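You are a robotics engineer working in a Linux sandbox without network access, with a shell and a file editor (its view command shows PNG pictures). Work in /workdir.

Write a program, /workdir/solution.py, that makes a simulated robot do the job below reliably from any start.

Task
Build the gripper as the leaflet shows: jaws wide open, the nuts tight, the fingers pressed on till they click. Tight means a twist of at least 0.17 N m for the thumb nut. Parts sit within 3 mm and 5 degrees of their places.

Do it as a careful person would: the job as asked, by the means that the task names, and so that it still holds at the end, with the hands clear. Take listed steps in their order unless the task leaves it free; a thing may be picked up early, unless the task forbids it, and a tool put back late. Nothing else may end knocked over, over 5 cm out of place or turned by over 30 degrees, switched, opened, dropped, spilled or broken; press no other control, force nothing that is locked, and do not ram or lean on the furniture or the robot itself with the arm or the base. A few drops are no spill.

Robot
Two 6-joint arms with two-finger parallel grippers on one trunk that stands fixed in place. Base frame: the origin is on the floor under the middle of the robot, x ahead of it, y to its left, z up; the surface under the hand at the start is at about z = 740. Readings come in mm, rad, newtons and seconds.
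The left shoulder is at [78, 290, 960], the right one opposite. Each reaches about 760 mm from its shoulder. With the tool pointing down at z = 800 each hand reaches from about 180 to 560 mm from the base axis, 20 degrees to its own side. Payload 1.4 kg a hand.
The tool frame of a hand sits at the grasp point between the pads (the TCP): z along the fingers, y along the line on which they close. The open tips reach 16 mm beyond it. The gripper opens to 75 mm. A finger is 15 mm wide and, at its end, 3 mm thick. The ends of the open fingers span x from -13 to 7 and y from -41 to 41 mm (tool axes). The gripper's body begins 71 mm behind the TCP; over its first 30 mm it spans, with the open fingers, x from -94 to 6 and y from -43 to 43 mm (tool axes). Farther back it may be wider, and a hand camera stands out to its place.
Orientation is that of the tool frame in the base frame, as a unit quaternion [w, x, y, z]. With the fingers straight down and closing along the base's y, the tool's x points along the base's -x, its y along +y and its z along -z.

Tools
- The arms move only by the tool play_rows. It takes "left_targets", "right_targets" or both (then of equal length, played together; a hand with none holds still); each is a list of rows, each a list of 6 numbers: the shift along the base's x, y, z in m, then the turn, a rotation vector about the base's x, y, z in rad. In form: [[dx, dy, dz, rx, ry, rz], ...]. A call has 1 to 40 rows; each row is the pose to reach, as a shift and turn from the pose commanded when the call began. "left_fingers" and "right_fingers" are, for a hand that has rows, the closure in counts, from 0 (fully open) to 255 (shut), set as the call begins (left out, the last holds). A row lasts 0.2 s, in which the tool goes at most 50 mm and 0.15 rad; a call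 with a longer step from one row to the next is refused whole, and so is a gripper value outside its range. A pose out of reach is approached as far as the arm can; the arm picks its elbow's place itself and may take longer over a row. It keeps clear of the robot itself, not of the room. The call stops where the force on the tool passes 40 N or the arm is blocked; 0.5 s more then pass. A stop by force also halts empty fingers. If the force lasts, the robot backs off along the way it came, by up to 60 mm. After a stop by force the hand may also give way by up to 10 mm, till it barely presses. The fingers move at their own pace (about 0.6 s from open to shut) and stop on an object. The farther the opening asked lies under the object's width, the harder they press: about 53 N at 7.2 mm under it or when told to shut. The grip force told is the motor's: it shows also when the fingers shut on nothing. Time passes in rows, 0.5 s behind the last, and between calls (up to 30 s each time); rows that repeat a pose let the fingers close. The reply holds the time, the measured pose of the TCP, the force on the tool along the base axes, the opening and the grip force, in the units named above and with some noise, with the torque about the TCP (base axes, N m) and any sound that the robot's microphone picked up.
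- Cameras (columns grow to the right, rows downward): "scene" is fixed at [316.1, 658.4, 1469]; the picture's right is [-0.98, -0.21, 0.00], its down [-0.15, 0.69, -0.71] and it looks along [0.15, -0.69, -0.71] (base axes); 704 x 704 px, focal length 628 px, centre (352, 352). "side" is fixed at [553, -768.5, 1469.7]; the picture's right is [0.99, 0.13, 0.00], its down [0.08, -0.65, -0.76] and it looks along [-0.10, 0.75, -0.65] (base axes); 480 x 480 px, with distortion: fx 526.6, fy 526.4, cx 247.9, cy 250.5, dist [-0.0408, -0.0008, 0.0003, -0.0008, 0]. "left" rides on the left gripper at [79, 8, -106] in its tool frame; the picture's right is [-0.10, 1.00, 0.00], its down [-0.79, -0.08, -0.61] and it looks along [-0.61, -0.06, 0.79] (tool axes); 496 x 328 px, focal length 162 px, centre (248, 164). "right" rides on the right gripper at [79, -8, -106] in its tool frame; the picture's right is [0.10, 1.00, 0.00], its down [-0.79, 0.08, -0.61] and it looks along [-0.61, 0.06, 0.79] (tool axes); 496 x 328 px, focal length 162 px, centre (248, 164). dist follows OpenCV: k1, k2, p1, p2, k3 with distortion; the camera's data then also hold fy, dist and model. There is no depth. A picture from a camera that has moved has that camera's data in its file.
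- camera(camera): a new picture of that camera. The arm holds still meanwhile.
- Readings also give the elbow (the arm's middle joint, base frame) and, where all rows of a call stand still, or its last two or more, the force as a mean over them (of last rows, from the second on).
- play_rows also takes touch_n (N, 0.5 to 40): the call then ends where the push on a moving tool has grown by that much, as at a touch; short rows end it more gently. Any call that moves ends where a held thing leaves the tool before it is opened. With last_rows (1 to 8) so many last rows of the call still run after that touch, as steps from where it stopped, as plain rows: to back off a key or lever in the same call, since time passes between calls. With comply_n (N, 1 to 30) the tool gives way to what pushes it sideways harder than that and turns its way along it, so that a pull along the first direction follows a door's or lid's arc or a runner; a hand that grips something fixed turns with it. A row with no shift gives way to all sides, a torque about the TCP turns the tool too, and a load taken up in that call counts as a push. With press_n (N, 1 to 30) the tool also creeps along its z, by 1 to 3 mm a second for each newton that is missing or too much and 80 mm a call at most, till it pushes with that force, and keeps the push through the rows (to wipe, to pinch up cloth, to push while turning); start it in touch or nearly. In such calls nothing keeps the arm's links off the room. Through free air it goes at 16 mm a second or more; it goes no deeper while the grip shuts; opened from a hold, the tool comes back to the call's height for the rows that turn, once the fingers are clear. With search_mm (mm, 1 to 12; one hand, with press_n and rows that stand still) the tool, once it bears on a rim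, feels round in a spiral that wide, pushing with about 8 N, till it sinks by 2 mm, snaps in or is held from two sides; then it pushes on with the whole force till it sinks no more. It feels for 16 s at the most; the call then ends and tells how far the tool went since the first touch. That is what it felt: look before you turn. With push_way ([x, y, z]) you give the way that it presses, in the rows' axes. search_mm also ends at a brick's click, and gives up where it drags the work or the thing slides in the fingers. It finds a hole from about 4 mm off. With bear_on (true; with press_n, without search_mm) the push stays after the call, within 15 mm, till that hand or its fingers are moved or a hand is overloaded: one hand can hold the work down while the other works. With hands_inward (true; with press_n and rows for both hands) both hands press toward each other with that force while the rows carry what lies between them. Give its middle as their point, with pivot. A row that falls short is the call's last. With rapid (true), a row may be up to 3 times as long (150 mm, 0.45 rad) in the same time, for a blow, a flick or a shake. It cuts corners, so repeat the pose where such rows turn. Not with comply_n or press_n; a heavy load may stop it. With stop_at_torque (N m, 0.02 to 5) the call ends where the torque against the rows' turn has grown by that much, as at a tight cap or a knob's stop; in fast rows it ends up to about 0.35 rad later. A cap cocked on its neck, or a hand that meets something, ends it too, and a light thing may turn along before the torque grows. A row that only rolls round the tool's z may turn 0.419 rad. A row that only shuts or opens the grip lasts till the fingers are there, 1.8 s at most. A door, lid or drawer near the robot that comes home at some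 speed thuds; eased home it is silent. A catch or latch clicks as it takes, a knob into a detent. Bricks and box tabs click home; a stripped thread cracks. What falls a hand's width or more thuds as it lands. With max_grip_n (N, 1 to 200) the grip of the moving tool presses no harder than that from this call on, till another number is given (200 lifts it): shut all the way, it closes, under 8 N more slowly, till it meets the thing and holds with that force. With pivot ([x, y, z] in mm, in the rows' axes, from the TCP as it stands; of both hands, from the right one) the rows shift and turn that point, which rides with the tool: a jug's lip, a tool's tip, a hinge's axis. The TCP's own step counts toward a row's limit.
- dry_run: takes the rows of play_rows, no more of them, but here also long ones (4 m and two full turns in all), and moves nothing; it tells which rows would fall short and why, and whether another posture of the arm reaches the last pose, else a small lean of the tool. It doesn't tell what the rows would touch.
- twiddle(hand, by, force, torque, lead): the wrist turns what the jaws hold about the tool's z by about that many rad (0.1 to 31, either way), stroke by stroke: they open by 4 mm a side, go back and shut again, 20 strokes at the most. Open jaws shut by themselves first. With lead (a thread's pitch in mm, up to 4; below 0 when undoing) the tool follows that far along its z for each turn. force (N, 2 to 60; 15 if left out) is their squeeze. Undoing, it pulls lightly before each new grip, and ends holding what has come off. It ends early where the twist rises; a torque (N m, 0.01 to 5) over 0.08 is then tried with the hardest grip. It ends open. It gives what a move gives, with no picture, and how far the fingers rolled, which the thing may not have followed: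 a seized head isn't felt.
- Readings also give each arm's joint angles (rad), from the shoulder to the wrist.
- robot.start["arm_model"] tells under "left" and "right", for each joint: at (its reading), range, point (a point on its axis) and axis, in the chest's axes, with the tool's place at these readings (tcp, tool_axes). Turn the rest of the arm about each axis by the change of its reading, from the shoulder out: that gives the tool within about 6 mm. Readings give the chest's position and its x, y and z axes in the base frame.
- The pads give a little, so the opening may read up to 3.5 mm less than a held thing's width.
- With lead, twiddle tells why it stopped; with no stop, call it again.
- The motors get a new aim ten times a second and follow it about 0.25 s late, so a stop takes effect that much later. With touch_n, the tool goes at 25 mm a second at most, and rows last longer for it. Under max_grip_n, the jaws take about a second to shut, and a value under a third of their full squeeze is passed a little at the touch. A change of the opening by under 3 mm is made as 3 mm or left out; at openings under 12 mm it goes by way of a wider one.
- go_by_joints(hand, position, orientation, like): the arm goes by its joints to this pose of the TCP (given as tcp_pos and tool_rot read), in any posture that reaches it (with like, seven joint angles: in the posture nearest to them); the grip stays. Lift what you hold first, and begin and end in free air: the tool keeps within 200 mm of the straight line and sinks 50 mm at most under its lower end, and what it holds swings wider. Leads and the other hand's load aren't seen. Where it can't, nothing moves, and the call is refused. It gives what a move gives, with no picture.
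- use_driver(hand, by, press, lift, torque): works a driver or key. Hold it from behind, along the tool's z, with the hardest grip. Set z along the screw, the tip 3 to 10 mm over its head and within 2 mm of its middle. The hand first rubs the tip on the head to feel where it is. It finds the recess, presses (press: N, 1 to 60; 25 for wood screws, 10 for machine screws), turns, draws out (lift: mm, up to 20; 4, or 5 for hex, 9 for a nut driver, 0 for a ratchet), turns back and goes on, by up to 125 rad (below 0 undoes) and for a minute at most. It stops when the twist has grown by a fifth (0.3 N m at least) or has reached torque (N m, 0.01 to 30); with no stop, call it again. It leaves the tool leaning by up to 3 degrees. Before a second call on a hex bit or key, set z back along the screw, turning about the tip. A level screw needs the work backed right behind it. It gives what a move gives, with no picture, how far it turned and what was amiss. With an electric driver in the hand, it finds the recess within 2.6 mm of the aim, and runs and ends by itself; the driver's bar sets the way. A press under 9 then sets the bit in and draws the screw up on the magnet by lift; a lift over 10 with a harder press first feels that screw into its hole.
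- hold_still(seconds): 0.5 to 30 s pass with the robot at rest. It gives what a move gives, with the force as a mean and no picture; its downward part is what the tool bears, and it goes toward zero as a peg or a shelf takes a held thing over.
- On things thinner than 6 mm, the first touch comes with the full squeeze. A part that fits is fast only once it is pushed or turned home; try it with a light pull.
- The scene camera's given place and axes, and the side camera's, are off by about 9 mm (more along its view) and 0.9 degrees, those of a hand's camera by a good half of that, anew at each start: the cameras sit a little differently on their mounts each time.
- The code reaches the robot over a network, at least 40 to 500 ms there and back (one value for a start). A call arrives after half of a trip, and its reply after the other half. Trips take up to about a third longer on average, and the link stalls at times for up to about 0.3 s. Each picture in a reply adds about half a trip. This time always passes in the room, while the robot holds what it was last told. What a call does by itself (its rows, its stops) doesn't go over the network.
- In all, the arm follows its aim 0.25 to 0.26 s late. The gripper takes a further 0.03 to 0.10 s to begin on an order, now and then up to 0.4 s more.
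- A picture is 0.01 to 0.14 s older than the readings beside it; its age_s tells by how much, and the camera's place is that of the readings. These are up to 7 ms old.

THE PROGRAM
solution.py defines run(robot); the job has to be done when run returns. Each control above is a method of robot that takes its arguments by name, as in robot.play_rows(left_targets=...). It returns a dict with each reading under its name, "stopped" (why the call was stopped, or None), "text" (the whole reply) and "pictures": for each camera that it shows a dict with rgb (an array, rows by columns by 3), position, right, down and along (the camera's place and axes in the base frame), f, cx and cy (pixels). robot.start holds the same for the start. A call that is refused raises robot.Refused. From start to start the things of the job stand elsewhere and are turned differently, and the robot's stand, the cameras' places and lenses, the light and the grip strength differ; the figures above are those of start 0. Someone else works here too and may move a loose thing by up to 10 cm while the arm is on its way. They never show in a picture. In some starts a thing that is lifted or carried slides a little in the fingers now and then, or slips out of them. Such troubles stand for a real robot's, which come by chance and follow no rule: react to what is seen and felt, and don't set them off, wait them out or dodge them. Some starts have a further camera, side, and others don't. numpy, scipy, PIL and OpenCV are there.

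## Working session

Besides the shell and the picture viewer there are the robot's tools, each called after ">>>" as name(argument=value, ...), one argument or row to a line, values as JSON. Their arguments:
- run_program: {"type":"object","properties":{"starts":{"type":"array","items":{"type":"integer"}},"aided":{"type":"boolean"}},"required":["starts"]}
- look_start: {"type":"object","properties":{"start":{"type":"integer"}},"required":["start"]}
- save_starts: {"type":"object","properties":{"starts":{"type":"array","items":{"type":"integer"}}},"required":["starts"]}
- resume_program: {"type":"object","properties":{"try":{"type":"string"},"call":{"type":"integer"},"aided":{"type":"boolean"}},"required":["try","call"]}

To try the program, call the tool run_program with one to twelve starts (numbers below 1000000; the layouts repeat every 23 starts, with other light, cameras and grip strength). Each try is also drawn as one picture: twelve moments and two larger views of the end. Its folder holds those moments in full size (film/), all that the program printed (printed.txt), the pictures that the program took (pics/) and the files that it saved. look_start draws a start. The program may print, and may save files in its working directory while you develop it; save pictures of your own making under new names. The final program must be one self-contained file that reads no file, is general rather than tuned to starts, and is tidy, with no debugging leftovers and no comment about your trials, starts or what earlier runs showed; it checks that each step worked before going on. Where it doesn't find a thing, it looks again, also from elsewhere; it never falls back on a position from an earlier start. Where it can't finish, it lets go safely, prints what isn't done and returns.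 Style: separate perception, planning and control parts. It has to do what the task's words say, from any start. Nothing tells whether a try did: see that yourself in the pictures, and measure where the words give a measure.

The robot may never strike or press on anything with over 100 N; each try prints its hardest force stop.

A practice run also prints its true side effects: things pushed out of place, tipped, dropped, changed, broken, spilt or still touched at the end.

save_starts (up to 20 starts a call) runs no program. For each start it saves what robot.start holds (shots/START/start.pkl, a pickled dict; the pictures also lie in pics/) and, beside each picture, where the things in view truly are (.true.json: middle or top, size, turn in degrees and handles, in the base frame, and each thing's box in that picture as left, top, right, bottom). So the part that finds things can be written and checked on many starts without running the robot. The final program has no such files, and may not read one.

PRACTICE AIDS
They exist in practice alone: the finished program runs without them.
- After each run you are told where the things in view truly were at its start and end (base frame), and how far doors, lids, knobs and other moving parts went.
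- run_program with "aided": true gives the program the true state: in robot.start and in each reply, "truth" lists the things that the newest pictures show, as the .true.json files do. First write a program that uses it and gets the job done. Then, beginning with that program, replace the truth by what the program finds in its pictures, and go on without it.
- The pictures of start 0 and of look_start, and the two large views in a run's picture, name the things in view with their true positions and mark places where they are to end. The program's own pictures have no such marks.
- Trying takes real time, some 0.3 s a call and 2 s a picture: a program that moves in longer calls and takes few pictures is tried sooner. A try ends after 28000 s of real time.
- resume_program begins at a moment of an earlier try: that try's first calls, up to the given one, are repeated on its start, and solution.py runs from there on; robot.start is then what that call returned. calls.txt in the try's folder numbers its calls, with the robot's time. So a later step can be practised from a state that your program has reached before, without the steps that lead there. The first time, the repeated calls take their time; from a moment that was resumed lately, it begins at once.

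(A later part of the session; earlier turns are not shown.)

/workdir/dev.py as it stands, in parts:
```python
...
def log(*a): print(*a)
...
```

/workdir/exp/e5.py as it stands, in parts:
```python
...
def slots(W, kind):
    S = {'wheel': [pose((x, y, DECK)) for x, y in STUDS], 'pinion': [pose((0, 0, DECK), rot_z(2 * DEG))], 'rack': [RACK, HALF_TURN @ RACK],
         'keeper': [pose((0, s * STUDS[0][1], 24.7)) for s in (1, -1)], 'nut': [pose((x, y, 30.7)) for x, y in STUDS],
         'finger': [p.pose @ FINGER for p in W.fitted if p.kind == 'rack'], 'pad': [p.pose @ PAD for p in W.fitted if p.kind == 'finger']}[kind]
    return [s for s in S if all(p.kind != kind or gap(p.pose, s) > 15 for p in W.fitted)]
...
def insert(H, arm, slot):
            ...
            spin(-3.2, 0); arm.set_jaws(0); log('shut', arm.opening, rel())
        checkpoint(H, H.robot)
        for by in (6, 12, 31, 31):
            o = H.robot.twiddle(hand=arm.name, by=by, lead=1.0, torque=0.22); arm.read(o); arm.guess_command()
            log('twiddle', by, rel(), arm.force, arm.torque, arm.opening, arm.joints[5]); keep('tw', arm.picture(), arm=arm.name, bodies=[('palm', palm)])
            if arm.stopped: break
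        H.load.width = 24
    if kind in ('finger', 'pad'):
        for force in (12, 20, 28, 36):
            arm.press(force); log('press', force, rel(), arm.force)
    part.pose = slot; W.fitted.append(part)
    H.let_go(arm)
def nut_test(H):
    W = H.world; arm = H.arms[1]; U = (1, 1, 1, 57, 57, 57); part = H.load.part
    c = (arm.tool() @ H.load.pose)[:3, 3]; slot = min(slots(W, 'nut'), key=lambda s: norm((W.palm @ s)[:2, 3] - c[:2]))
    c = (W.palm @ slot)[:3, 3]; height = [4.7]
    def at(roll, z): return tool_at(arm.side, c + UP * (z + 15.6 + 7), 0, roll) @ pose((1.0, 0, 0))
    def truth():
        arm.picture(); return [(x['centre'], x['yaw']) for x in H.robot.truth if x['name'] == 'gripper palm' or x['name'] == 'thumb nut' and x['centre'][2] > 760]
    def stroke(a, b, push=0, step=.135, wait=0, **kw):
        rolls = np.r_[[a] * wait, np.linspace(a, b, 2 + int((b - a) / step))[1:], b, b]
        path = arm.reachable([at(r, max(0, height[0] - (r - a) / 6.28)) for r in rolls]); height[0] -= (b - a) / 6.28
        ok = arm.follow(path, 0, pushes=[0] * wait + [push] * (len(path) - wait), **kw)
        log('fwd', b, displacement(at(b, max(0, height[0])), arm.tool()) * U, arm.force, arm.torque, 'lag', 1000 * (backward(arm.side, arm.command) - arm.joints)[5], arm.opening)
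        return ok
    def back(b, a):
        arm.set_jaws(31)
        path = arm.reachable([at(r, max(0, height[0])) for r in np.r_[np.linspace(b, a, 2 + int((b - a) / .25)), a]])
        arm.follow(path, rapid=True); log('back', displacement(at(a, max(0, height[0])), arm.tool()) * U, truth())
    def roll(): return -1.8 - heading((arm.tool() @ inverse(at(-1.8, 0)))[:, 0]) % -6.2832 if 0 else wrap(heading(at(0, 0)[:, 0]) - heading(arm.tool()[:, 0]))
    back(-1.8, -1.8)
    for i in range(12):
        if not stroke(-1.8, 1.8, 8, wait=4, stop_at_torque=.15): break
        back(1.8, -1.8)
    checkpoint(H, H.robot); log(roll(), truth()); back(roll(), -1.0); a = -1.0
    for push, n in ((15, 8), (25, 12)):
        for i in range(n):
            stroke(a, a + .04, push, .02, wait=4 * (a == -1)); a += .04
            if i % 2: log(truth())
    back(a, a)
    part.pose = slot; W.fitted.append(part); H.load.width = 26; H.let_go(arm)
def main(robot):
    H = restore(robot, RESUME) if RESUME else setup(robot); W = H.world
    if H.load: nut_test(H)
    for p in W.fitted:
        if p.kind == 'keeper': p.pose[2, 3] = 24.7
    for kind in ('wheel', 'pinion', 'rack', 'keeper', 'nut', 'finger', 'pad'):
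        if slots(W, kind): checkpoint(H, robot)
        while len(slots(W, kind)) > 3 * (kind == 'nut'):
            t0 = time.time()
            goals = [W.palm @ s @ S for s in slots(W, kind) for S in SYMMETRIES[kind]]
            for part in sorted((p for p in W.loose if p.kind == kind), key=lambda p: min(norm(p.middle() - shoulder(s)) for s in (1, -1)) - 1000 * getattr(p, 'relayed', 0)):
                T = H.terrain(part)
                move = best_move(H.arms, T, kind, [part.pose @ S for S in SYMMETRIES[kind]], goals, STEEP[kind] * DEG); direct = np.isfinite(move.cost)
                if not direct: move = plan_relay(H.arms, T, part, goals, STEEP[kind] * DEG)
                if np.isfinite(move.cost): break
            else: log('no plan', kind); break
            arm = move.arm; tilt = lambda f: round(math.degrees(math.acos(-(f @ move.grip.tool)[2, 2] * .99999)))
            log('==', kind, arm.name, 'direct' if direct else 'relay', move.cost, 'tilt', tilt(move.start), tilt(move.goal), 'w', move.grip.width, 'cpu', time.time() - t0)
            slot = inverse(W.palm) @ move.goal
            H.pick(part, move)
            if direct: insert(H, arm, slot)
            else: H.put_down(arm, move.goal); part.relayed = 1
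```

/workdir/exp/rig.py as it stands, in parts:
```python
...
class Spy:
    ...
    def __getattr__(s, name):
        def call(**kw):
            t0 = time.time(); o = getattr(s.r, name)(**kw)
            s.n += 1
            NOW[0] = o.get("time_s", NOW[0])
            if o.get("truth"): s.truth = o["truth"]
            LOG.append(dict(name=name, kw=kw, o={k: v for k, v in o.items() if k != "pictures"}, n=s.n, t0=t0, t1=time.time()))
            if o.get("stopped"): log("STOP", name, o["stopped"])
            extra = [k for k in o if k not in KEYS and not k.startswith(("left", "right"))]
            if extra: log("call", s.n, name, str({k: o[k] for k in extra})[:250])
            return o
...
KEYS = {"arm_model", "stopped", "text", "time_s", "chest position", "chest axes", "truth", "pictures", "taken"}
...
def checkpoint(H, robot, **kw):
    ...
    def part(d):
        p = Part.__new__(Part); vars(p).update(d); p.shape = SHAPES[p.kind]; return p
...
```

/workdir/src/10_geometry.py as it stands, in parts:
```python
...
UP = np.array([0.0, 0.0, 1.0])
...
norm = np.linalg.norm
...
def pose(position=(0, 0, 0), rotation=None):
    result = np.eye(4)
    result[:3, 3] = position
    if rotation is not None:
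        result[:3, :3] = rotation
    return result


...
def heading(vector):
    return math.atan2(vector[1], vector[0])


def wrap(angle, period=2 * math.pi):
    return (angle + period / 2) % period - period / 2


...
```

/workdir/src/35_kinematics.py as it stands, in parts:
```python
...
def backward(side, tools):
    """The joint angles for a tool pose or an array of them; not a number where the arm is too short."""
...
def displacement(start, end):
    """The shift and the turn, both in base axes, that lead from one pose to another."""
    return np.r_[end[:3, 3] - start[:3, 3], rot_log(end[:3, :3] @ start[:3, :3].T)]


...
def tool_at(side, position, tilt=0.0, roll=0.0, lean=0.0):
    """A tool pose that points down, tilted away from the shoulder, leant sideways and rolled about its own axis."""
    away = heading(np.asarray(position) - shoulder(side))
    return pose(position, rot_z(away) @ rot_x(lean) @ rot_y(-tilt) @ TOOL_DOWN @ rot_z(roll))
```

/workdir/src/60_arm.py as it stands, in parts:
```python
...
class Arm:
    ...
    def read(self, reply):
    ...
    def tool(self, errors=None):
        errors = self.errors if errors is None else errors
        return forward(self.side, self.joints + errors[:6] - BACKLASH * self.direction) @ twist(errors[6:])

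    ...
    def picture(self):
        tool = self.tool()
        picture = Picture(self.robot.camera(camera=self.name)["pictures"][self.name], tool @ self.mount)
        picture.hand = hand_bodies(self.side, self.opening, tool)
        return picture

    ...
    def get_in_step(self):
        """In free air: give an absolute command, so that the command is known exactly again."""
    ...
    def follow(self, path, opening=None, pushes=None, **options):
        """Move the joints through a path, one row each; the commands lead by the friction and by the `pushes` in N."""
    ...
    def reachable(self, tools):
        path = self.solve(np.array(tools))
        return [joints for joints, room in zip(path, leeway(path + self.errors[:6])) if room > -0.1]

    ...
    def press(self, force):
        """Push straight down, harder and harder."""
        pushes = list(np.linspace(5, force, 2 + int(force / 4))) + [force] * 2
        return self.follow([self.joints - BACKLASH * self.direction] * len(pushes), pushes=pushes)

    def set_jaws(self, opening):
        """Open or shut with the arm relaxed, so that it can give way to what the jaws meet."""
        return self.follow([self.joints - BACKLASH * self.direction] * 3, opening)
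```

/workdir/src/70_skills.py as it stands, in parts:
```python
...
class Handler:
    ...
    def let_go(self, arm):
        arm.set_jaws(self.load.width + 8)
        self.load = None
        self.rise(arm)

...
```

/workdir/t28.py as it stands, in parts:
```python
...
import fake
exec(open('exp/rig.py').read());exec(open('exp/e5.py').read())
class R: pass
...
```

```bash
cd /workdir; grep -v 'stops so far' runs/016_start3/printed.txt | cut -c1-190 | head -120
```

```text
 510 back [-0.38  2.18  4.2   0.3  -0.25  0.09] [([346.0, 68.0, 760.0], 115.0), ([293.0, 73.0, 782.0], -8.0)]
 513 STOP play_rows stopped in row 8 (right hand): the torque grew by the amount asked; the commanded pose is now the measured one
 513 call 190 play_rows {'stopped in row 8 (right hand)': 'the torque grew by the amount asked; the commanded pose is now the measured one'}
 513 fwd 1.8 [   1.24    0.44    3.66   -0.27    0.07 -159.74] [-0.6  0.6  2.6] [ 0.54 -0.16 -0.08] lag 0.0 22.4
 513 checkpoint 190
 513 -1.68 [([346.0, 68.0, 760.0], 115.0), ([293.0, 73.0, 782.0], -14.0)]
 517 back [ 2.43  0.05 -1.55  0.07 -0.11  5.88] [([346.0, 68.0, 760.0], 115.0), ([293.0, 74.0, 782.0], -15.0)]
 521 fwd -0.96 [-1.05 -1.84 -3.44 -0.17  0.41  2.36] [-0.97 -1.93 15.11] [0.06 0.03 0.04] lag 54.12 22.4
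 523 fwd -0.92 [-1.72 -1.5  -3.37 -0.46  0.64  2.17] [-0.11 -0.29 15.34] [0.08 0.18 0.04] lag 49.63 22.4
 523 [([346.0, 68.0, 760.0], 115.0), ([293.0, 73.0, 782.0], -20.0)]
 525 fwd -0.88 [-1.75 -1.71 -3.45 -0.34  0.47  2.66] [ 0.09  0.12 15.57] [-0.12  0.2   0.05] lag 57.09 22.4
 528 fwd -0.84 [-2.18 -1.78 -3.67 -0.35  0.49  2.73] [-0.71 -1.16 14.88] [-0.05  0.2   0.05] lag 57.41 22.4
 528 [([346.0, 68.0, 760.0], 115.0), ([293.0, 73.0, 782.0], -24.0)]
 530 fwd -0.8 [-2.42 -1.73 -3.68 -0.42  0.54  2.42] [-0.55 -1.86 14.88] [0.12 0.19 0.05] lag 51.68 22.4
 532 fwd -0.76 [-2.35 -1.88 -3.67 -0.63  0.61  2.43] [-0.55 -1.7  15.04] [0.06 0.02 0.02] lag 51.91 22.4
 532 [([346.0, 68.0, 760.0], 115.0), ([293.0, 73.0, 782.0], -29.0)]
 535 fwd -0.72 [-2.57 -1.76 -3.71 -0.67  0.52  2.58] [-0.63 -1.91 15.14] [0.1  0.17 0.03] lag 52.97 22.4
 537 fwd -0.68 [-2.51 -1.93 -3.59 -0.48  0.4   2.46] [ 0.55  0.19 14.98] [-0.09  0.28  0.09] lag 51.12 22.4
 537 [([346.0, 68.0, 760.0], 115.0), ([293.0, 73.0, 782.0], -33.0)]
 540 fwd -0.64 [-3.83 -1.97 -5.13 -0.69  0.71  2.24] [-0.42 -0.75 24.96] [0.18 0.07 0.04] lag 47.73 22.4
 542 fwd -0.6 [-3.94 -1.95 -5.06 -0.76  0.73  2.49] [-0.39 -0.48 24.89] [0.14 0.14 0.08] lag 51.41 22.4
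 542 [([346.0, 68.0, 760.0], 115.0), ([293.0, 73.0, 782.0], -38.0)]
 544 fwd -0.56 [-4.06 -1.99 -5.15 -0.87  0.87  2.3 ] [-0.55 -0.32 24.68] [0.14 0.06 0.04] lag 48.3 22.4
 546 fwd -0.52 [-4.07 -2.04 -5.17 -0.96  0.89  2.22] [-0.94 -0.86 24.91] [ 0.19 -0.03  0.06] lag 46.84 22.4
 546 [([346.0, 68.0, 760.0], 115.0), ([293.0, 73.0, 782.0], -43.0)]
 549 fwd -0.48 [-4.09 -2.05 -5.29 -0.65  0.73  2.65] [-0.28  1.71 25.27] [-0.01  0.11  0.02] lag 53.56 22.4
 551 fwd -0.44 [-4.1  -2.02 -5.28 -0.41  0.59  2.52] [-0.81  1.01 24.66] [-0.04  0.15  0.05] lag 51.28 22.4
 551 [([346.0, 68.0, 760.0], 115.0), ([293.0, 73.0, 782.0], -47.0)]
 553 fwd -0.4 [-4.29 -1.86 -5.36 -0.75  0.71  2.37] [-0.66  0.07 25.07] [0.12 0.   0.05] lag 47.7 22.4
 555 fwd -0.36 [-4.38 -1.84 -5.31 -0.72  0.66  2.5 ] [-0.78 -0.07 24.82] [0.05 0.11 0.01] lag 49.32 22.4
 555 [([346.0, 68.0, 760.0], 115.0), ([293.0, 73.0, 782.0], -52.0)]
 558 fwd -0.32 [-4.58 -1.82 -5.27 -0.65  0.67  2.67] [-0.15  0.57 24.62] [-0.04  0.05  0.02] lag 51.68 22.4
 560 fwd -0.28 [-4.56 -1.77 -5.2  -0.81  0.65  2.56] [-0.41  0.54 24.35] [ 0.17 -0.05  0.07] lag 49.13 22.1
 560 [([346.0, 68.0, 760.0], 115.0), ([293.0, 73.0, 782.0], -57.0)]
 562 fwd -0.24 [-4.55 -1.62 -5.22 -0.89  0.72  2.34] [-1.12 -0.62 25.05] [0.11 0.01 0.07] lag 45.44 22.1
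 564 fwd -0.2 [-3.84 -1.82 -4.15 -0.69  0.47  2.52] [ 0.91  2.58 19.92] [-0.08  0.1   0.04] lag 48.88 22.1
 564 [([346.0, 68.0, 760.0], 115.0), ([293.0, 73.0, 782.0], -62.0)]
 567 STOP play_rows stopped in row 2 (right hand): the force on the tool passed its limit at 40 N (the readings are from after the stop); the commanded pose is now the measured one
 568 back [-1.18 -1.64 -0.91 -0.31  0.18 -0.2 ] [([346.0, 68.0, 760.0], 115.0), ([293.0, 73.0, 782.0], -62.0)]
 572 checkpoint 229
 572 checkpoint 229
 572 == finger left relay 8.52 tilt 35 55 w 16 cpu 0.62
 584 hover [ 2.88  1.39 -0.18  0.49 -1.01 -0.16] [  0.96  -0.77  -2.66 -11.38   8.98   4.59]
 584 part finger 0.84 202 [-2.84 -0.98  0.3   0.05  0.12 -0.27]
 588 landed [ 0.13 -5.44 -1.46] [-0.7 -0.8  1.3]
 591 landed [ 0.67 -4.91 -1.67] [-3.1  0.5  0.9]
 594 landed [ 1.61 -5.05 -2.85] [-2.  -0.3  0.6]
 598 landed [ 0.14 -4.52 -1.08] [-1.5  0.2  0.7]
 599 closed 15.1 16 [-0.63  0.    1.18  0.    0.15  0.  ]
 609 hover [ 1.03  2.   -3.29  0.66  0.61 -0.61] [  7.75   5.26  -5.74  13.73 -16.54   9.08]
 609 load 0.87 170 [ 1.6   0.28  1.68 -0.13 -0.33  0.42]
 612 put [  6.11 -10.14   1.9   -2.03  -1.31  -0.61]
 616 == finger right direct 0.11 tilt 5 5 w 20 cpu 0.03
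 629 hover [-0.26 -0.57 -0.94 -0.02  0.02 -0.11] [-1.05  0.55  3.37 -3.49 -0.31  0.92]
 629 part finger 0.98 129 [-5.31 -1.95 -2.31 -0.01  0.16  0.29]
 633 landed [0.25 0.19 2.26] [ 1.3 -1.   0.6]
 636 landed [0.37 0.4  1.36] [0.3 0.4 1.3]
 638 closed 19.2 20 [-0.09  0.   -0.9   0.   -0.12  0.  ]
 644 hover [ 0.03  0.19 -1.73  0.05 -0.05 -0.07] [ 0.18  1.16  4.77 -7.12 -0.16  1.33]
 644 coarse 0.77
 644 palm right 0.74 172 [ 1.55  1.67 -0.98 -0.06 -0.04 -0.11]
 644 load 0.84 140 [ 0.58  0.11 -1.17  0.21 -1.09  0.09]
 644 host rack 0.4 89 [ 7.76  0.06  0.01 -0.   -0.01 -0.07]
 648 peck [-0.05  0.35  2.53  0.06  0.03  0.1 ] [ 0.6 -0.8  1.9]
 650 seated [ 0.14  0.19  1.53  0.05 -0.12  0.06] [-0.25 -1.01  6.32]
 652 press 12 [-0.28  0.31  0.56  0.13 -0.08  0.08] [ 0.38  0.27 10.91]
 655 press 20 [-0.97  1.   -1.75  0.38 -0.11 -0.01] [ 0.76 -0.32 18.8 ]
 659 press 28 [-0.46  2.74 -3.74  0.67 -0.06  0.05] [-0.52 -0.51 26.27]
 662 STOP play_rows stopped in row 14 (right hand): the arm was blocked; the commanded pose is now the measured one
 662 press 36 [-0.32 -0.03  0.69  0.18 -0.35 -0.03] [ 0.3  -0.55 31.53]
 666 no plan finger
 666 checkpoint 260
 666 == pad left direct 0.11 tilt 0 0 w 20 cpu 0.04
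 677 hover [ 4.74  2.73 -2.93  0.12  0.02 -0.19] [  5.99  22.84 -29.67   7.35   2.04   9.35]
 677 part pad 0.97 129 [-3.87  0.9  -0.39  0.1  -0.31 -1.11]
 681 touch -0.88
 681 landed [-2.94  3.07  0.02] [-1.4 -2.1  7.6]
 685 touch -0.08
 685 landed [-2.75  2.94  0.02] [-0.9 -0.4  7.9]
 688 touch -0.01
 688 landed [-3.16  2.43  0.02] [-0.7 -0.4  7.8]
 692 touch 0.0
 692 landed [-2.35  2.76  0.02] [-1.2 -1.3  8.2]
 694 closed 17.9 20 [6.62 0.   2.84 0.   0.54 0.  ]
 700 hover [ 3.41  2.26 -3.28 -0.08  0.05 -0.18] [ 9.42  9.66 -2.53 -7.34 -1.69 12.57]
 700 coarse 0.82
 700 palm left 0.74 192 [ 0.03  0.1  -0.37 -0.13  0.36 -0.41]
 700 load 0.34 59 [-0.73 -0.16 -0.03 -0.    0.04 -0.07]
 700 host finger 0.97 88 [ 0.17 -0.31  0.3   0.12 -0.01 -0.24]
 704 peck [-0.27  2.94 18.09  1.79  0.39 -0.23] [-0.2 -1.2  5.1]
 707 seated [-3.84 20.51  3.26  6.92  1.88 -0.43] [-2.84 -1.92  8.3 ]
 709 press 12 [-0.52 26.77 -1.6   8.82  1.02 -0.72] [-2.79 -1.68  7.87]
 712 press 20 [ 10.48  24.84 -22.9    8.64  -1.7   -1.07] [-2.78 -0.99 10.85]
 715 press 28 [ 12.49  24.38 -25.53   8.65  -2.2   -1.47] [-1.41 -1.35 26.15]
 719 press 36 [ 16.86  25.69 -31.33   9.33  -3.29  -1.66] [-2.15 -1.33 32.36]
 720 STOP play_rows stopped in row 2 (left hand): the force on the tool passed its limit at 40 N (the readings are from after the stop); the commanded pose is now the measured one
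```

```bash
cd /workdir; python3 - <<'E'
import pickle
D=pickle.load(open('runs/016_start3/log.pkl','rb'))
import re
for c in D['log']:
    t=c['o'].get('text','')
    ks=[k for k in c['o'] if 'sound' in k.lower() or 'heard' in k.lower()]
    m=re.findall(r'[^\n]*(?:sound|click|thud|crack|heard)[^\n]*',t)
    if m or ks: print(c['n'],c['o'].get('time_s'),ks,m)
print(D['log'][3]['o']['text'][:1500])
E
tail -25 runs/016_start3/printed.txt | cut -c1-200; cat dev.py | head -60; cat tools.py; cat build.py
```

```text
256 655.3 ['heard'] ['heard: snap']
time_s: 513.2
left_tcp_pos: [170.9, 531.1, 960.5]
left_tool_rot: [0.029, -0.511, 0.859, -0.004]
left_ft_force: [-0.2, -0.2, 0.1]
left_ft_torque: [0.01, 0.0, -0.01]
left_grip_width: 74.9
left_finger_force: 0.2
left_joint angles: [-1.138, 0.072, 0.0, 1.822, 1.206, 1.532, -0.065]
left_elbow: [76.1, 334.9, 1223.0]
right_tcp_pos: [288.4, 91.6, 807.6]
right_tool_rot: [-0.02, 0.982, -0.186, 0.009]
right_ft_force: [-0.6, 0.6, 2.6]
right_ft_torque: [0.54, -0.16, -0.08]
right_grip_width: 22.4
right_finger_force: 60.0
right_joint angles: [1.143, 0.785, 0.0, 1.429, 0.883, 1.58, -1.625]
right_elbow: [146.1, -111.9, 1146.9]
right joints allow a turn about the tool's z of: [3.84, -0.349]
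chest position: [-0.3, 0.0, 960.2]
chest axes: [[1.0, 0.0, 0.0001], [0.0, 1.0, 0.0001], [-0.0001, -0.0001, 1.0]]
stopped in row 8 (right hand): the torque grew by the amount asked; the commanded pose is now the measured one
 692 landed [-2.35  2.76  0.02] [-1.2 -1.3  8.2]
 694 call 268 play_rows {'stops so far': '2, the hardest at 40 N'}
 694 closed 17.9 20 [6.62 0.   2.84 0.   0.54 0.  ]
 695 call 269 play_rows {'stops so far': '2, the hardest at 40 N'}
 700 call 270 play_rows {'stops so far': '2, the hardest at 40 N'}
 700 hover [ 3.41  2.26 -3.28 -0.08  0.05 -0.18] [ 9.42  9.66 -2.53 -7.34 -1.69 12.57]
 700 coarse 0.82
 700 palm left 0.74 192 [ 0.03  0.1  -0.37 -0.13  0.36 -0.41]
 700 load 0.34 59 [-0.73 -0.16 -0.03 -0.    0.04 -0.07]
 700 host finger 0.97 88 [ 0.17 -0.31  0.3   0.12 -0.01 -0.24]
 704 call 272 play_rows {'stops so far': '2, the hardest at 40 N'}
 704 peck [-0.27  2.94 18.09  1.79  0.39 -0.23] [-0.2 -1.2  5.1]
 707 call 273 play_rows {'stops so far': '2, the hardest at 40 N'}
 707 seated [-3.84 20.51  3.26  6.92  1.88 -0.43] [-2.84 -1.92  8.3 ]
 709 call 274 play_rows {'stops so far': '2, the hardest at 40 N'}
 709 press 12 [-0.52 26.77 -1.6   8.82  1.02 -0.72] [-2.79 -1.68  7.87]
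 712 call 275 play_rows {'stops so far': '2, the hardest at 40 N'}
 712 press 20 [ 10.48  24.84 -22.9    8.64  -1.7   -1.07] [-2.78 -0.99 10.85]
 715 call 276 play_rows {'stops so far': '2, the hardest at 40 N'}
 715 press 28 [ 12.49  24.38 -25.53   8.65  -2.2   -1.47] [-1.41 -1.35 26.15]
 719 call 277 play_rows {'stops so far': '2, the hardest at 40 N'}
 719 press 36 [ 16.86  25.69 -31.33   9.33  -3.29  -1.66] [-2.15 -1.33 32.36]
 720 STOP play_rows stopped in row 2 (left hand): the force on the tool passed its limit at 40 N (the readings are from after the stop); the commanded pose is now the measured one
 720 call 278 play_rows {'stops so far': '3, the hardest at 40 N', 'stopped in row 2 (left hand)': 'the force on the tool passed its limit at 40 N (the readings are from after the stop); the commanded
 722 call 279 play_rows {'stops so far': '3, the hardest at 40 N'}
import glob,pickle,json,sys
def source(upto='99',skip=()):
    return ''.join(open(f).read() for f in sorted(glob.glob('/workdir/src/[0-9]*.py')) if f.split('/')[-1][:2]<=upto and f.split('/')[-1][:2] not in skip)
for _f in sorted(glob.glob('/workdir/src/[0-9]*.py')): exec(compile(open(_f).read(),_f,'exec'))
np.set_printoptions(precision=2,suppress=True,linewidth=200)
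def log(*a): print(*a)
import tools
from tools import sheet,bright,pics
def given(p): return pose(p['position'],np.array([p['right'],p['down'],p['along']]).T)
def draw(pic,bodies,others=(),fx=4,box=None,pad=12,creases=True,gamma=.7):
    o=Outline(pic,bodies,others,creases)
    if box is None:
        px=np.concatenate([pic.project(apply(f,s.corners)) for s,f in bodies])
        H,W=pic.free.shape
        x0,y0=np.clip(px.min(0)-pad,0,[W-20,H-20]).astype(int);x1,y1=np.clip(px.max(0)+pad,[x0+20,y0+20],[W,H]).astype(int)
    else: x0,y0,x1,y1=box
    if fx>50: fx=fx/max(x1-x0,y1-y0)
    im=cv2.resize(bright(pic.rgb[y0:y1,x0:x1],gamma),None,fx=fx,fy=fx,interpolation=cv2.INTER_CUBIC)
    for p,c in zip(o.pixels,o.contour):
        u=((p-[x0,y0]+.5)*fx-.5)*16
        cv2.circle(im,(int(u[0]),int(u[1])),18,(255,255,255) if c else (0,0,255),-1,cv2.LINE_AA,4)
    return im
def shots(run):
    D=pickle.load(open(f'runs/{run}/log.pkl','rb'));out=[]
    for s in D['shots']:
        p=Picture(s,s['camera']);p.free=np.unpackbits(s['free'])[:p.free.size].reshape(p.free.shape);s['pic']=p;out.append(s)
    return out
def calls(run): return pickle.load(open(f'runs/{run}/log.pkl','rb'))['log']
SH_=dict(SHAPES,palm=PALM)
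import sys;sys.path.insert(0,'/workdir/exp')
from base import *
import glob,json
def sheet(ims,cols,name='v/a.png',fx=1,labels=None):
    out=[]
    for k,im in enumerate(ims):
        im=np.ascontiguousarray(im)
        if fx!=1: im=cv2.resize(im,None,fx=fx,fy=fx,interpolation=cv2.INTER_CUBIC if fx>1 else cv2.INTER_AREA)
        else: im=im.copy()
        cv2.putText(im,str(labels[k] if labels else k),(3,14),0,.5,(255,255,0),1);out.append(im)
    H=max(i.shape[0] for i in out);W=max(i.shape[1] for i in out)
    out=[np.pad(i,((0,H-i.shape[0]),(0,W-i.shape[1]),(0,0))) for i in out]
    while len(out)%cols: out.append(out[0]*0)
    cv2.imwrite(name,np.vstack([np.hstack(out[r:r+cols]) for r in range(0,len(out),cols)])[:,:,::-1])
def pics(run):
    L=pickle.load(open(f'runs/{run}/log.pkl','rb'));out=[]
    for e in L:
        if e['kind']=='pic':
            p=dict(e['o']['pictures'][e['cam']]);p.update({k:v for k,v in e.items() if k not in('o',)});p['truth']=e['o'].get('truth');out.append(p)
    return out
def bright(im,g=.7): return (255*(im/255.)**g).astype(np.uint8)
import sys,glob
src=''.join(open(f).read() for f in sorted(glob.glob('/workdir/src/[0-9]*.py')))
if sys.argv[1:]: src+=open('/workdir/exp/rig.py').read()+''.join(open(f).read() for f in sys.argv[1:])
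compile(src,'solution.py','exec');open('/workdir/solution.py','w').write(src);print(len(src.splitlines()),'lines')
```

View /workdir/runs/016_start3/film.png

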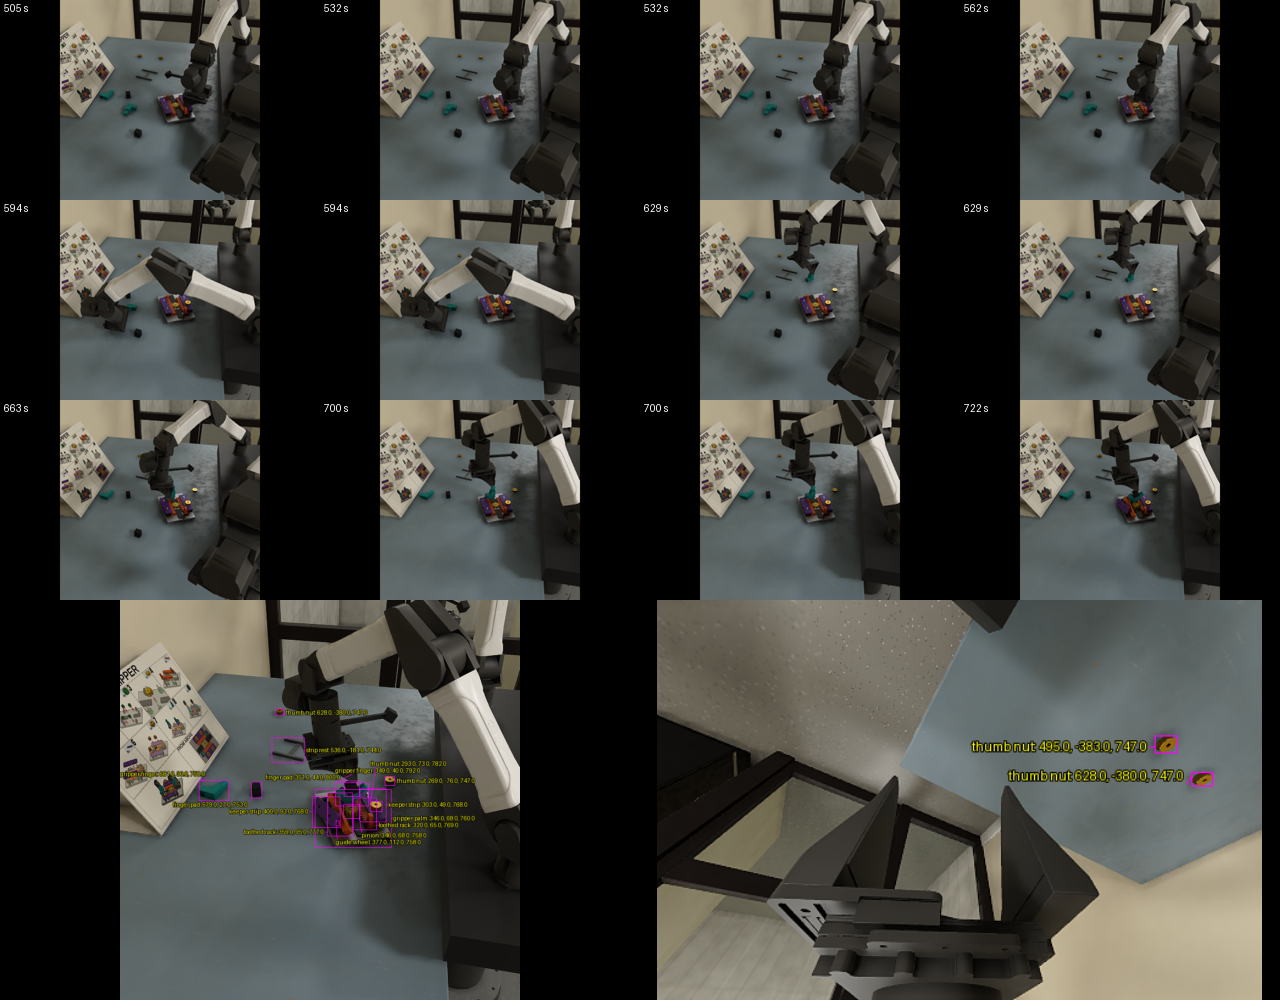

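```bash
cd /workdir; python3 - <<'E'
import re
p='exp/rig.py';s=open(p).read()
s=s.replace('extra = [k for k in o if k not in KEYS and not k.startswith(("left", "right"))]','extra = [k for k in o if k not in KEYS and not k.startswith(("left", "right", "stop"))]')
open(p,'w').write(s)
p='exp/e5.py';s=open(p).read()
a=s.index('def nut_test(H):');b=s.index('def main(robot):')
s=s[:a]+'''def nut_test(H):
    W = H.world; arm = H.arms[1]; U = (1, 1, 1, 57, 57, 57); part = H.load.part
    c = (arm.tool() @ H.load.pose)[:3, 3]; slot = min(slots(W, 'nut'), key=lambda s: norm((W.palm @ s)[:2, 3] - c[:2]))
    c = (W.palm @ slot)[:3, 3]; height = [4.7]
    def at(roll, z): return tool_at(arm.side, c + UP * (z + 15.6 + 7), 0, roll) @ pose((1.0, 0, 0))
    def truth():
        arm.picture(); return [(x['centre'], x['yaw']) for x in H.robot.truth if x['name'] == 'gripper palm' or x['name'] == 'thumb nut' and x['centre'][2] > 760]
    def grip(a, push, force):
        path = arm.reachable([at(a, max(0, height[0]))] * 7)
        arm.follow(path, 0, pushes=[0] * 4 + [push] * 3, max_grip_n=force)
    def stroke(a, b, push=0, step=.135, **kw):
        rolls = np.r_[np.linspace(a, b, 2 + int((b - a) / step))[1:], b]
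        path = arm.reachable([at(r, max(0, height[0] - (r - a) / 6.28)) for r in rolls]); height[0] -= (b - a) / 6.28
        ok = arm.follow(path, pushes=[push] * len(path), **kw)
        log('fwd', b, displacement(at(b, max(0, height[0])), arm.tool()) * U, arm.force, arm.torque, 'lag', 1000 * (backward(arm.side, arm.command) - arm.joints)[5], arm.opening, H.robot.last['right_finger_force'])
        return ok
    def back(b, a):
        arm.set_jaws(31); arm.get_in_step()
        path = arm.reachable([at(r, max(0, height[0])) for r in np.r_[np.linspace(b, a, 2 + int((b - a) / .25)), a]])
        arm.follow(path, rapid=True); log('back', displacement(at(a, max(0, height[0])), arm.tool()) * U, truth())
    def roll(): return wrap(heading(at(0, 0)[:, 0]) - heading(arm.tool()[:, 0]))
    back(-1.8, -1.8)
    for i in range(12):
        grip(-1.8, 8, 20)
        if not stroke(-1.8, 1.8, 8, stop_at_torque=.15):
            arm.in_step = False; log('roll', roll(), truth())
            if i > 5: break
        back(roll(), -1.8)
    checkpoint(H, H.robot); back(roll(), -1.0); a = -1.0
    for push, n, force in ((15, 8, 20), (20, 14, 200)):
        grip(a, push, force)
        for i in range(n):
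            stroke(a, a + .04, push, .02); a += .04
            if i % 2: log(truth())
    back(a, a)
    part.pose = slot; W.fitted.append(part); H.load.width = 26; H.let_go(arm)
    for a in H.arms: a.in_step = False
'''+s[b:]
open(p,'w').write(s)
p='exp/rig.py';s=open(p).read()
s=s.replace("s.n += 1\n","s.n += 1\n            if name != 'camera': s.last = o\n")
open(p,'w').write(s)
E
sed -i 's/for force in (12, 20, 28, 36):/for force in (12, 16, 20, 24, 28):/' exp/e5.py
python3 - <<'E'
p='/workdir/exp/e5.py';s=open(p).read()
s=s.replace("arm.press(force); log('press', force, rel(), arm.force)","arm.press(force); log('press', force, rel(), arm.force)\n            if 'heard' in H.robot.last: break")
open(p,'w').write(s)
E
python3 build.py exp/e5.py
```

```text
1571 lines
```

>>> resume_program(
  try="014_start3",
  call=186,
  aided=true,
)

```text
start 3: the program ran to its end; ended at 866 s after 144 calls; force stops 1, the hardest at 40 N; side effects: none; picture: runs/017_start3/film.png
truly, at the start (base frame, mm): gripper palm middle [346.0, 68.0, 760.0], turned 115.0 degrees; pinion middle [686.0, -38.0, 746.0], turned 114.0 degrees; toothed rack middle [620.0, 256.0, 757.0], turned 32.0 degrees; finger pad middle [468.0, 259.0, 753.0], turned 78.0 degrees; keeper strip middle [506.0, -174.0, 752.0], turned -102.0 degrees; toothed rack middle [386.0, 435.0, 757.0], turned -172.0 degrees; finger pad middle [579.0, 27.0, 753.0], turned -158.0 degrees; keeper strip middle [566.0, -187.0, 752.0], turned -102.0 degrees; guide wheel middle [364.0, -98.0, 746.0], turned -42.0 degrees; guide wheel middle [483.0, -6.0, 746.0], turned 60.0 degrees; guide wheel middle [672.0, -197.0, 746.0], turned -150.0 degrees; guide wheel middle [537.0, -56.0, 746.0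], turned -101.0 degrees; gripper finger middle [539.0, 130.0, 750.0], turned 27.0 degrees; gripper finger middle [681.0, 36.0, 750.0], turned -164.0 degrees; thumb nut middle [628.0, -380.0, 747.0], turned 79.0 degrees; thumb nut middle [255.0, -152.0, 747.0], turned 79.0 degrees
truly, at the end (base frame, mm): gripper palm middle [346.0, 68.0, 760.0], turned 114.0 degrees; pinion middle [346.0, 69.0, 758.0], turned -154.0 degrees; toothed rack middle [320.0, 67.0, 769.0], turned -66.0 degrees; finger pad middle [325.0, 21.0, 786.0], turned 162.0 degrees; keeper strip middle [304.0, 50.0, 768.0], turned -65.0 degrees; toothed rack middle [386.0, 101.0, 782.0], turned 109.0 degrees; finger pad middle [579.0, 27.0, 753.0], turned -158.0 degrees; keeper strip middle [417.0, 130.0, 743.0], turned -73.0 degrees; guide wheel middle [400.0, 63.0, 758.0], turned -139.0 degrees; guide wheel middle [377.0, 112.0, 758.0], turned -20.0 degrees; gripper finger middle [367.0, 46.0, 782.0], turned 108.0 degrees; gripper finger middle [681.0, 36.0, 750.0], turned -164.0 degrees; thumb nut middle [628.0, -380.0, 747.0], turned 79.0 degrees; thumb nut middle [293.0, 74.0, 778.0], turned 118.0 degrees; thumb nut middle [269.0, -76.0, 747.0], turned 144.0 degrees; thumb nut middle [495.0, -383.0, 747.0], turned -124.0 degrees
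the commanded pose is now the measured one
 796 no plan finger
 796 checkpoint 304
 796 == pad left direct 0.11 tilt 0 0 w 20 cpu 0.03
 807 hover [ 1.75  4.65 -2.4   0.48  0.17  0.46] [  8.43  12.95 -12.82   3.78   8.1    0.25]
 807 part pad 0.98 129 [-4.47  0.24 -0.83 -0.01 -0.26 -0.79]
 811 touch -0.52
 811 landed [ 1.64  3.28 -0.  ] [-2.4 -0.4  8.1]
 815 touch -0.02
 815 landed [-0.6   3.75  0.01] [-0.6 -1.3  7.9]
 818 touch -0.09
 818 landed [0.34 4.07 0.  ] [-1.4 -1.3  8.5]
 822 touch 0.09
 822 landed [0.43 3.73 0.  ] [-0.9 -0.9  8.3]
 823 closed 17.9 20 [ 0.81  0.    0.99  0.   -0.07  0.  ]
 830 hover [ 1.22  3.05 -3.07  0.27  0.36  0.48] [ 7.87  6.55  2.37 -1.01 -0.01 -0.53]
 830 coarse 0.83
 830 palm left 0.7 193 [ 0.09  0.04 -0.34 -0.13  0.3  -0.74]
 830 load 0.79 42 [-1.16 -0.04  0.12  0.01 -0.42 -0.02]
 830 host finger 0.97 98 [-0.6  -0.2   0.35 -0.03 -0.03  0.02]
 834 peck [ 2.28  4.84 20.02  1.78  0.43  0.16] [ 0.5 -0.3  4.6]
 834 coarse 0.77
 834 palm left 0.71 168 [ 0.46 -1.21 -0.21 -1.02  0.69 -0.97]
 834 load 0.9 42 [-0.24 -0.05  0.18  0.   -0.47 -0.01]
 834 seen [ 1.2   4.43 19.66  2.3   0.05  0.46]
 834 host finger 0.71 83 [-0.45  1.62 -0.5  -0.65 -1.25  0.15]
 839 peck [ 1.73  4.73 19.93  2.2   0.21  0.26] [-1.  -1.5  5.6]
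 839 coarse 0.8
 839 palm left 0.72 164 [ 0.57 -0.93 -0.47 -0.55  0.48 -0.87]
 839 load 0.88 42 [-0.14 -0.02  0.14  0.   -0.38 -0.01]
 839 seen [ 1.91  5.21 20.32  1.42  0.43  0.2 ]
 839 host finger 0.89 83 [-0.21  0.38  0.02 -0.22 -0.93  0.22]
 843 peck [ 1.93  4.32 21.09  1.77  0.32  0.35] [-1.1  0.3  5.1]
 843 coarse 0.78
 843 palm left 0.77 164 [ 0.47 -1.01  0.02 -0.46  0.58 -0.79]
 843 load 0.88 41 [-0.08 -0.07  0.1   0.01 -0.26 -0.02]
 843 seen [ 1.81  4.62 20.5   1.48  0.25  0.31]
 843 host finger 0.96 83 [-0.37 -0.04  0.23 -0.15 -0.44 -0.01]
 847 peck [ 0.87  4.66 20.01  1.9   0.27  0.52] [-0.2 -0.4  4.8]
 847 coarse 0.74
 847 palm left 0.7 164 [ 0.57 -0.38 -0.02 -0.53  0.63 -0.78]
 847 load 0.83 41 [-0.11 -0.01  0.09  0.01 -0.26 -0.01]
 847 seen [ 0.62  3.77 20.01  1.75  0.24  0.55]
 847 host finger 1.0 85 [ 0.02  0.01  0.14 -0.49 -0.15  0.09]
 851 press 12 [ 0.75  8.74 17.8   3.71  0.68  0.56] [-1.43 -2.24  9.34]
 854 press 16 [ 1.16 19.62 12.68  5.73  0.63  0.14] [-2.95 -3.5  11.39]
 856 press 20 [ 5.55 30.9   4.09  7.81 -0.49 -0.2 ] [-3.51 -2.99 13.48]
 860 press 24 [ 19.46  23.58 -25.21   5.78  -4.01  -0.11] [-0.9  -0.31 11.39]
 863 press 28 [ 21.35  22.33 -27.47   5.62  -4.33   0.15] [-0.56 -0.93 26.39]
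```

```bash
cd /workdir; sed -i 's/\]\[/] [/' /dev/null; awk '$1<797' runs/017_start3/printed.txt | sed 's/  */ /g' | cut -c1-165
```

```text
 510 back [-0.38 2.18 4.2 0.3 -0.25 0.09] [([346.0, 68.0, 760.0], 115.0), ([293.0, 73.0, 782.0], -8.0)]
 520 fwd 1.8 [-1.04 0.65 -0.33 0.09 -0.19 0.89] [0.6 2. 6.1] [ 0.09 -0.01 0.05] lag 21.43 22.6 17.3
 526 back [ 0.02 2.09 1.49 0.51 -0.22 -0.23] [([346.0, 68.0, 760.0], 115.0), ([293.0, 73.0, 782.0], 164.0)]
 537 fwd 1.8 [-0.46 0.23 -1.63 -0.13 -0.07 0.7 ] [0.3 1.2 5.6] [0.07 0.04 0.09] lag 19.34 23.1 16.1
 543 back [ 3.87 -4.87 8.93 -0.71 -0.75 -1.49] [([346.0, 68.0, 760.0], 115.0), ([293.0, 73.0, 781.0], -14.0)]
 553 fwd 1.8 [-1.13 1.14 -0.19 0.23 -0.2 0.79] [0.4 2.3 6. ] [0.07 0.01 0.04] lag 19.27 22.6 16.7
 559 back [ 0.8 1.88 2.34 0.45 -0.35 -0.45] [([346.0, 68.0, 760.0], 115.0), ([293.0, 74.0, 781.0], 165.0)]
 570 fwd 1.8 [-1.24 1.13 -0.89 0.2 -0.06 0.77] [1. 1.9 5.6] [0. 0.02 0.08] lag 19.42 22.9 16.7
 576 back [ 0.17 1.57 1.97 0.34 -0.12 -0.57] [([346.0, 68.0, 760.0], 115.0), ([293.0, 74.0, 780.0], -29.0)]
 586 fwd 1.8 [-1.36 0.81 -2.21 0.14 -0.08 0.78] [1.5 1.9 6.3] [ 0.11 -0.04 0.07] lag 19.41 22.6 15.9
 592 back [ 4.73 -6.2 9.16 -0.85 -0.92 -1.35] [([346.0, 68.0, 760.0], 115.0), ([293.0, 74.0, 779.0], 157.0)]
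 602 fwd 1.8 [-1.6 1.86 2.91 0.52 -0.13 0.7 ] [1. 0.8 6.2] [ 0.04 -0.01 0.03] lag 17.35 22.9 16.7
 608 back [ 1.07 1.53 0.82 0.23 -0.31 -0.47] [([346.0, 69.0, 760.0], 114.0), ([293.0, 74.0, 779.0], -34.0)]
 619 fwd 1.8 [-1.06 1. -2.06 -0.03 -0.13 0.93] [0.6 2.5 6.1] [0.12 0.01 0.07] lag 21.34 22.9 17.1
 625 back [-0.11 2.15 1.29 0.4 -0.05 -0.42] [([346.0, 69.0, 760.0], 115.0), ([293.0, 74.0, 778.0], 138.0)]
 635 fwd 1.8 [ 0. 0.57 -2.98 -0.19 -0.22 1.01] [0.6 1.9 4.8] [ 0.08 -0.05 0.06] lag 24.21 22.6 18.0
 641 back [ 0.67 2.04 1.37 0.35 -0.13 -0.59] [([346.0, 69.0, 760.0], 114.0), ([293.0, 74.0, 778.0], -44.0)]
 651 STOP play_rows stopped in row 23 (right hand): the torque grew by the amount asked; the commanded pose is now the measured one
 651 fwd 1.8 [ 0.46 0.8 -2.48 0.42 -0.65 43.82] [-0.7 -0.4 0.5] [-0.1 0.03 -0.1 ] lag 0.0 22.6 16.3
 651 roll 1.03 [([346.0, 69.0, 760.0], 114.0), ([293.0, 74.0, 778.0], 164.0)]
 651 checkpoint 232
 658 back [-0.27 0.71 1.55 0.17 -0.14 -0.53] [([346.0, 69.0, 760.0], 114.0), ([293.0, 74.0, 778.0], 164.0)]
 663 fwd -0.96 [-2.6 0.66 -6.25 -0.31 0.87 0.92] [-0.9 0.4 14.1] [0.02 0. 0.09] lag 27.14 23.1 18.7
 665 fwd -0.92 [-2.55 0.54 -8.33 -0.15 0.73 1.16] [-1.5 -1.1 12.8] [0.05 0.05 0.13] lag 30.82 22.9 17.5
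 665 [([346.0, 69.0, 760.0], 115.0), ([293.0, 74.0, 778.0], 162.0)]
 668 fwd -0.88 [-2.61 0.48 -8.39 0.01 0.67 1.06] [ 0.1 -0.1 12.5] [-0.12 0.1 0.21] lag 29.14 22.9 17.0
 670 fwd -0.84 [-2.53 0.51 -8.4 -0.21 0.67 1.23] [-0.5 -1.7 13.6] [0.03 0.07 0.19] lag 31.43 22.9 16.6
 670 [([346.0, 69.0, 760.0], 115.0), ([293.0, 74.0, 778.0], 158.0)]
 672 fwd -0.8 [-2.65 0.55 -8.31 -0.31 0.73 1.22] [-1.5 -0.7 13.1] [-0.03 0.01 0.18] lag 30.85 22.9 17.3
 674 fwd -0.76 [-2.88 0.4 -8.1 -0.54 0.87 1.36] [-1.1 -1.5 11.4] [ 0.06 -0.04 0.21] lag 32.87 22.9 17.5
 674 [([346.0, 69.0, 760.0], 115.0), ([293.0, 74.0, 777.0], 153.0)]
 676 fwd -0.72 [-2.89 0.39 -8.11 -0.34 0.66 1.83] [-0.8 -0.4 12.2] [-0.02 0.18 0.2 ] lag 39.91 22.9 17.5
 678 fwd -0.68 [-2.92 0.42 -8.15 -0.35 0.69 1.9 ] [-1. -1.3 13.1] [0.07 0.03 0.28] lag 40.88 22.9 17.7
 678 [([346.0, 69.0, 760.0], 115.0), ([293.0, 74.0, 777.0], 149.0)]
 684 fwd -0.64 [-3.26 0.37 -9.07 -0.23 0.85 1.75] [-2.2 -0.3 18.2] [ 0.2 -0.17 0.3 ] lag 39.84 22.6 58.5
 685 fwd -0.6 [-3.36 0.53 -9.05 -0.58 0.98 1.72] [-1.1 -0.2 17. ] [0.16 0.04 0.25] lag 38.57 22.6 57.7
 685 [([346.0, 69.0, 760.0], 115.0), ([293.0, 74.0, 777.0], 145.0)]
 688 fwd -0.56 [-3.37 0.43 -9.03 -0.47 0.89 2.16] [-0.4 0.7 17.6] [-0.09 0.16 0.31] lag 45.5 22.6 57.6
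 690 fwd -0.52 [-3.37 0.6 -9.03 -0.7 0.94 1.87] [-2. 0.1 17. ] [0.11 0.1 0.27] lag 40.02 22.6 57.3
 690 [([346.0, 69.0, 760.0], 115.0), ([293.0, 74.0, 777.0], 140.0)]
 692 fwd -0.48 [-3.38 0.37 -9.05 -0.43 0.79 2.66] [-0.5 2.6 18.1] [-0.23 0.3 0.33] lag 52.78 22.4 57.8
 694 fwd -0.44 [-3.09 0.39 -8.83 -0.29 0.71 2.74] [ 0.6 1.5 17.5] [-0.22 0.34 0.34] lag 54.42 22.4 57.5
 694 [([346.0, 68.0, 760.0], 114.0), ([293.0, 74.0, 777.0], 136.0)]
 696 fwd -0.4 [-3.12 0.43 -8.78 -0.05 0.84 2.65] [ 0. 0.8 16.2] [-0.16 0.35 0.42] lag 54.18 22.4 57.6
 698 fwd -0.36 [-3.1 0.48 -8.89 -0.32 0.88 2.6 ] [-0.9 -1.6 17.1] [ 0.08 -0.12 0.39] lag 52.63 22.4 58.2
 698 [([346.0, 68.0, 760.0], 114.0), ([293.0, 74.0, 777.0], 131.0)]
 700 fwd -0.32 [-3.09 0.5 -8.85 -0.39 0.85 2.85] [ 0.4 -0.5 17.5] [0. 0.15 0.4 ] lag 56.02 22.4 58.0
 702 fwd -0.28 [-3.08 0.57 -8.86 -0.53 0.93 2.4 ] [-0.5 -1.9 17.1] [0.26 0.11 0.43] lag 48.5 22.4 57.9
 702 [([346.0, 68.0, 760.0], 114.0), ([293.0, 74.0, 777.0], 126.0)]
 704 fwd -0.24 [-3.08 0.4 -9.01 -0.54 0.96 2.47] [-0.8 -0.7 18.1] [0.16 0.16 0.45] lag 49.92 22.4 58.4
 706 fwd -0.2 [-2.36 0.79 -7.84 -0.25 0.83 2.94] [ 0.6 1.1 12.8] [-0.15 0.25 0.46] lag 58.24 22.4 57.7
 706 [([346.0, 68.0, 760.0], 114.0), ([293.0, 74.0, 777.0], 122.0)]
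 708 fwd -0.16 [-2.54 0.6 -7.81 -0.28 0.73 3.2 ] [-0.1 0.8 10.7] [-0.16 0.13 0.45] lag 61.58 22.4 57.6
 710 fwd -0.12 [-2.52 0.6 -7.81 -0.13 0.58 3.31] [ 0.2 0.8 11.1] [-0.2 0.29 0.47] lag 62.96 22.4 57.8
 710 [([346.0, 68.0, 760.0], 114.0), ([293.0, 74.0, 777.0], 118.0)]
 714 back [-0.38 -2.12 -0.7 -0.49 0.2 -0.3 ] [([346.0, 68.0, 760.0], 114.0), ([293.0, 74.0, 778.0], 118.0)]
 718 checkpoint 276
 718 checkpoint 276
 718 == finger left relay 8.52 tilt 35 55 w 16 cpu 0.66
 733 hover [ 1.46 1.45 1.41 0.69 -0.55 0.1 ] [ 0.25 -8.24 3.68 -5.73 12.37 -1.74]
 733 part finger 0.88 211 [-0.86 -1.13 0.69 0.09 0.14 0.22]
 737 landed [-0.18 -0.13 -0.88] [-2.6 -1.1 1.1]
 738 closed 15.1 16 [-0.3 0. 1.01 0. 0.32 0. ]
 748 hover [-2.56 2.56 -4.07 0.83 0.67 -0.15] [-0.56 1.33 2.37 15.03 -2.95 -0.51]
 748 load 0.95 168 [ 0.69 0.26 1.17 -0.18 -0.38 0.53]
 751 put [ 5.83 -8.53 2.05 -1.87 -1.41 -0.27]
 755 == finger right direct 0.11 tilt 5 5 w 20 cpu 0.02
 768 hover [ 1.28 -0.53 -0.35 -0. 0.06 -0.11] [-2.85 4.71 -6.36 2.72 0.48 -0.87]
 768 part finger 0.99 135 [-5.29 -2.23 -2.11 0.24 0.38 -0.34]
 772 landed [ 0.96 -0.08 0.51] [ 0.8 -0.7 -0.5]
 773 closed 19.2 20 [-0.75 0. 0.36 0. -0.22 0. ]
 779 hover [ 1.13 0.25 1.09 0.18 -0.07 -0.16] [-1.92 -0.31 -4.04 1.24 1.37 0.98]
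 779 coarse 0.79
 779 palm right 0.75 179 [ 0.94 1.31 -1.28 0.09 0.04 -0.58]
 779 load 0.88 138 [ 0.38 0.1 -1.11 0.09 -0.92 0.07]
 779 host rack 0.38 104 [ 7.62 -0.11 0.03 0.02 -0.01 -0.06]
 784 peck [-0.05 0.05 4.61 0.08 0.17 0.19] [0.4 0.3 0. ]
 786 seated [-0.09 -0.08 1.84 0.15 0.05 0.19] [ 0.2 -0.62 6.13]
 788 press 12 [-0.93 0.27 1.28 0.27 0.09 0.1 ] [-0.54 -1.07 9.3 ]
 790 press 16 [-1.12 0.37 0.29 0.29 0.1 0.09] [ 0.63 0.45 13.96]
 793 call 302 play_rows {'heard': 'snap'}
 793 press 20 [-0.83 1.15 -1.28 0.37 0.15 0.17] [ 0.37 0.16 18.49]
 795 STOP play_rows stopped in row 2 (right hand): the force on the tool passed its limit at 40 N (the readings are from after the stop); the commanded pose is now t
 796 no plan finger
 796 checkpoint 304
 796 == pad left direct 0.11 tilt 0 0 w 20 cpu 0.03sed: couldn't edit /dev/null: not a regular file
```

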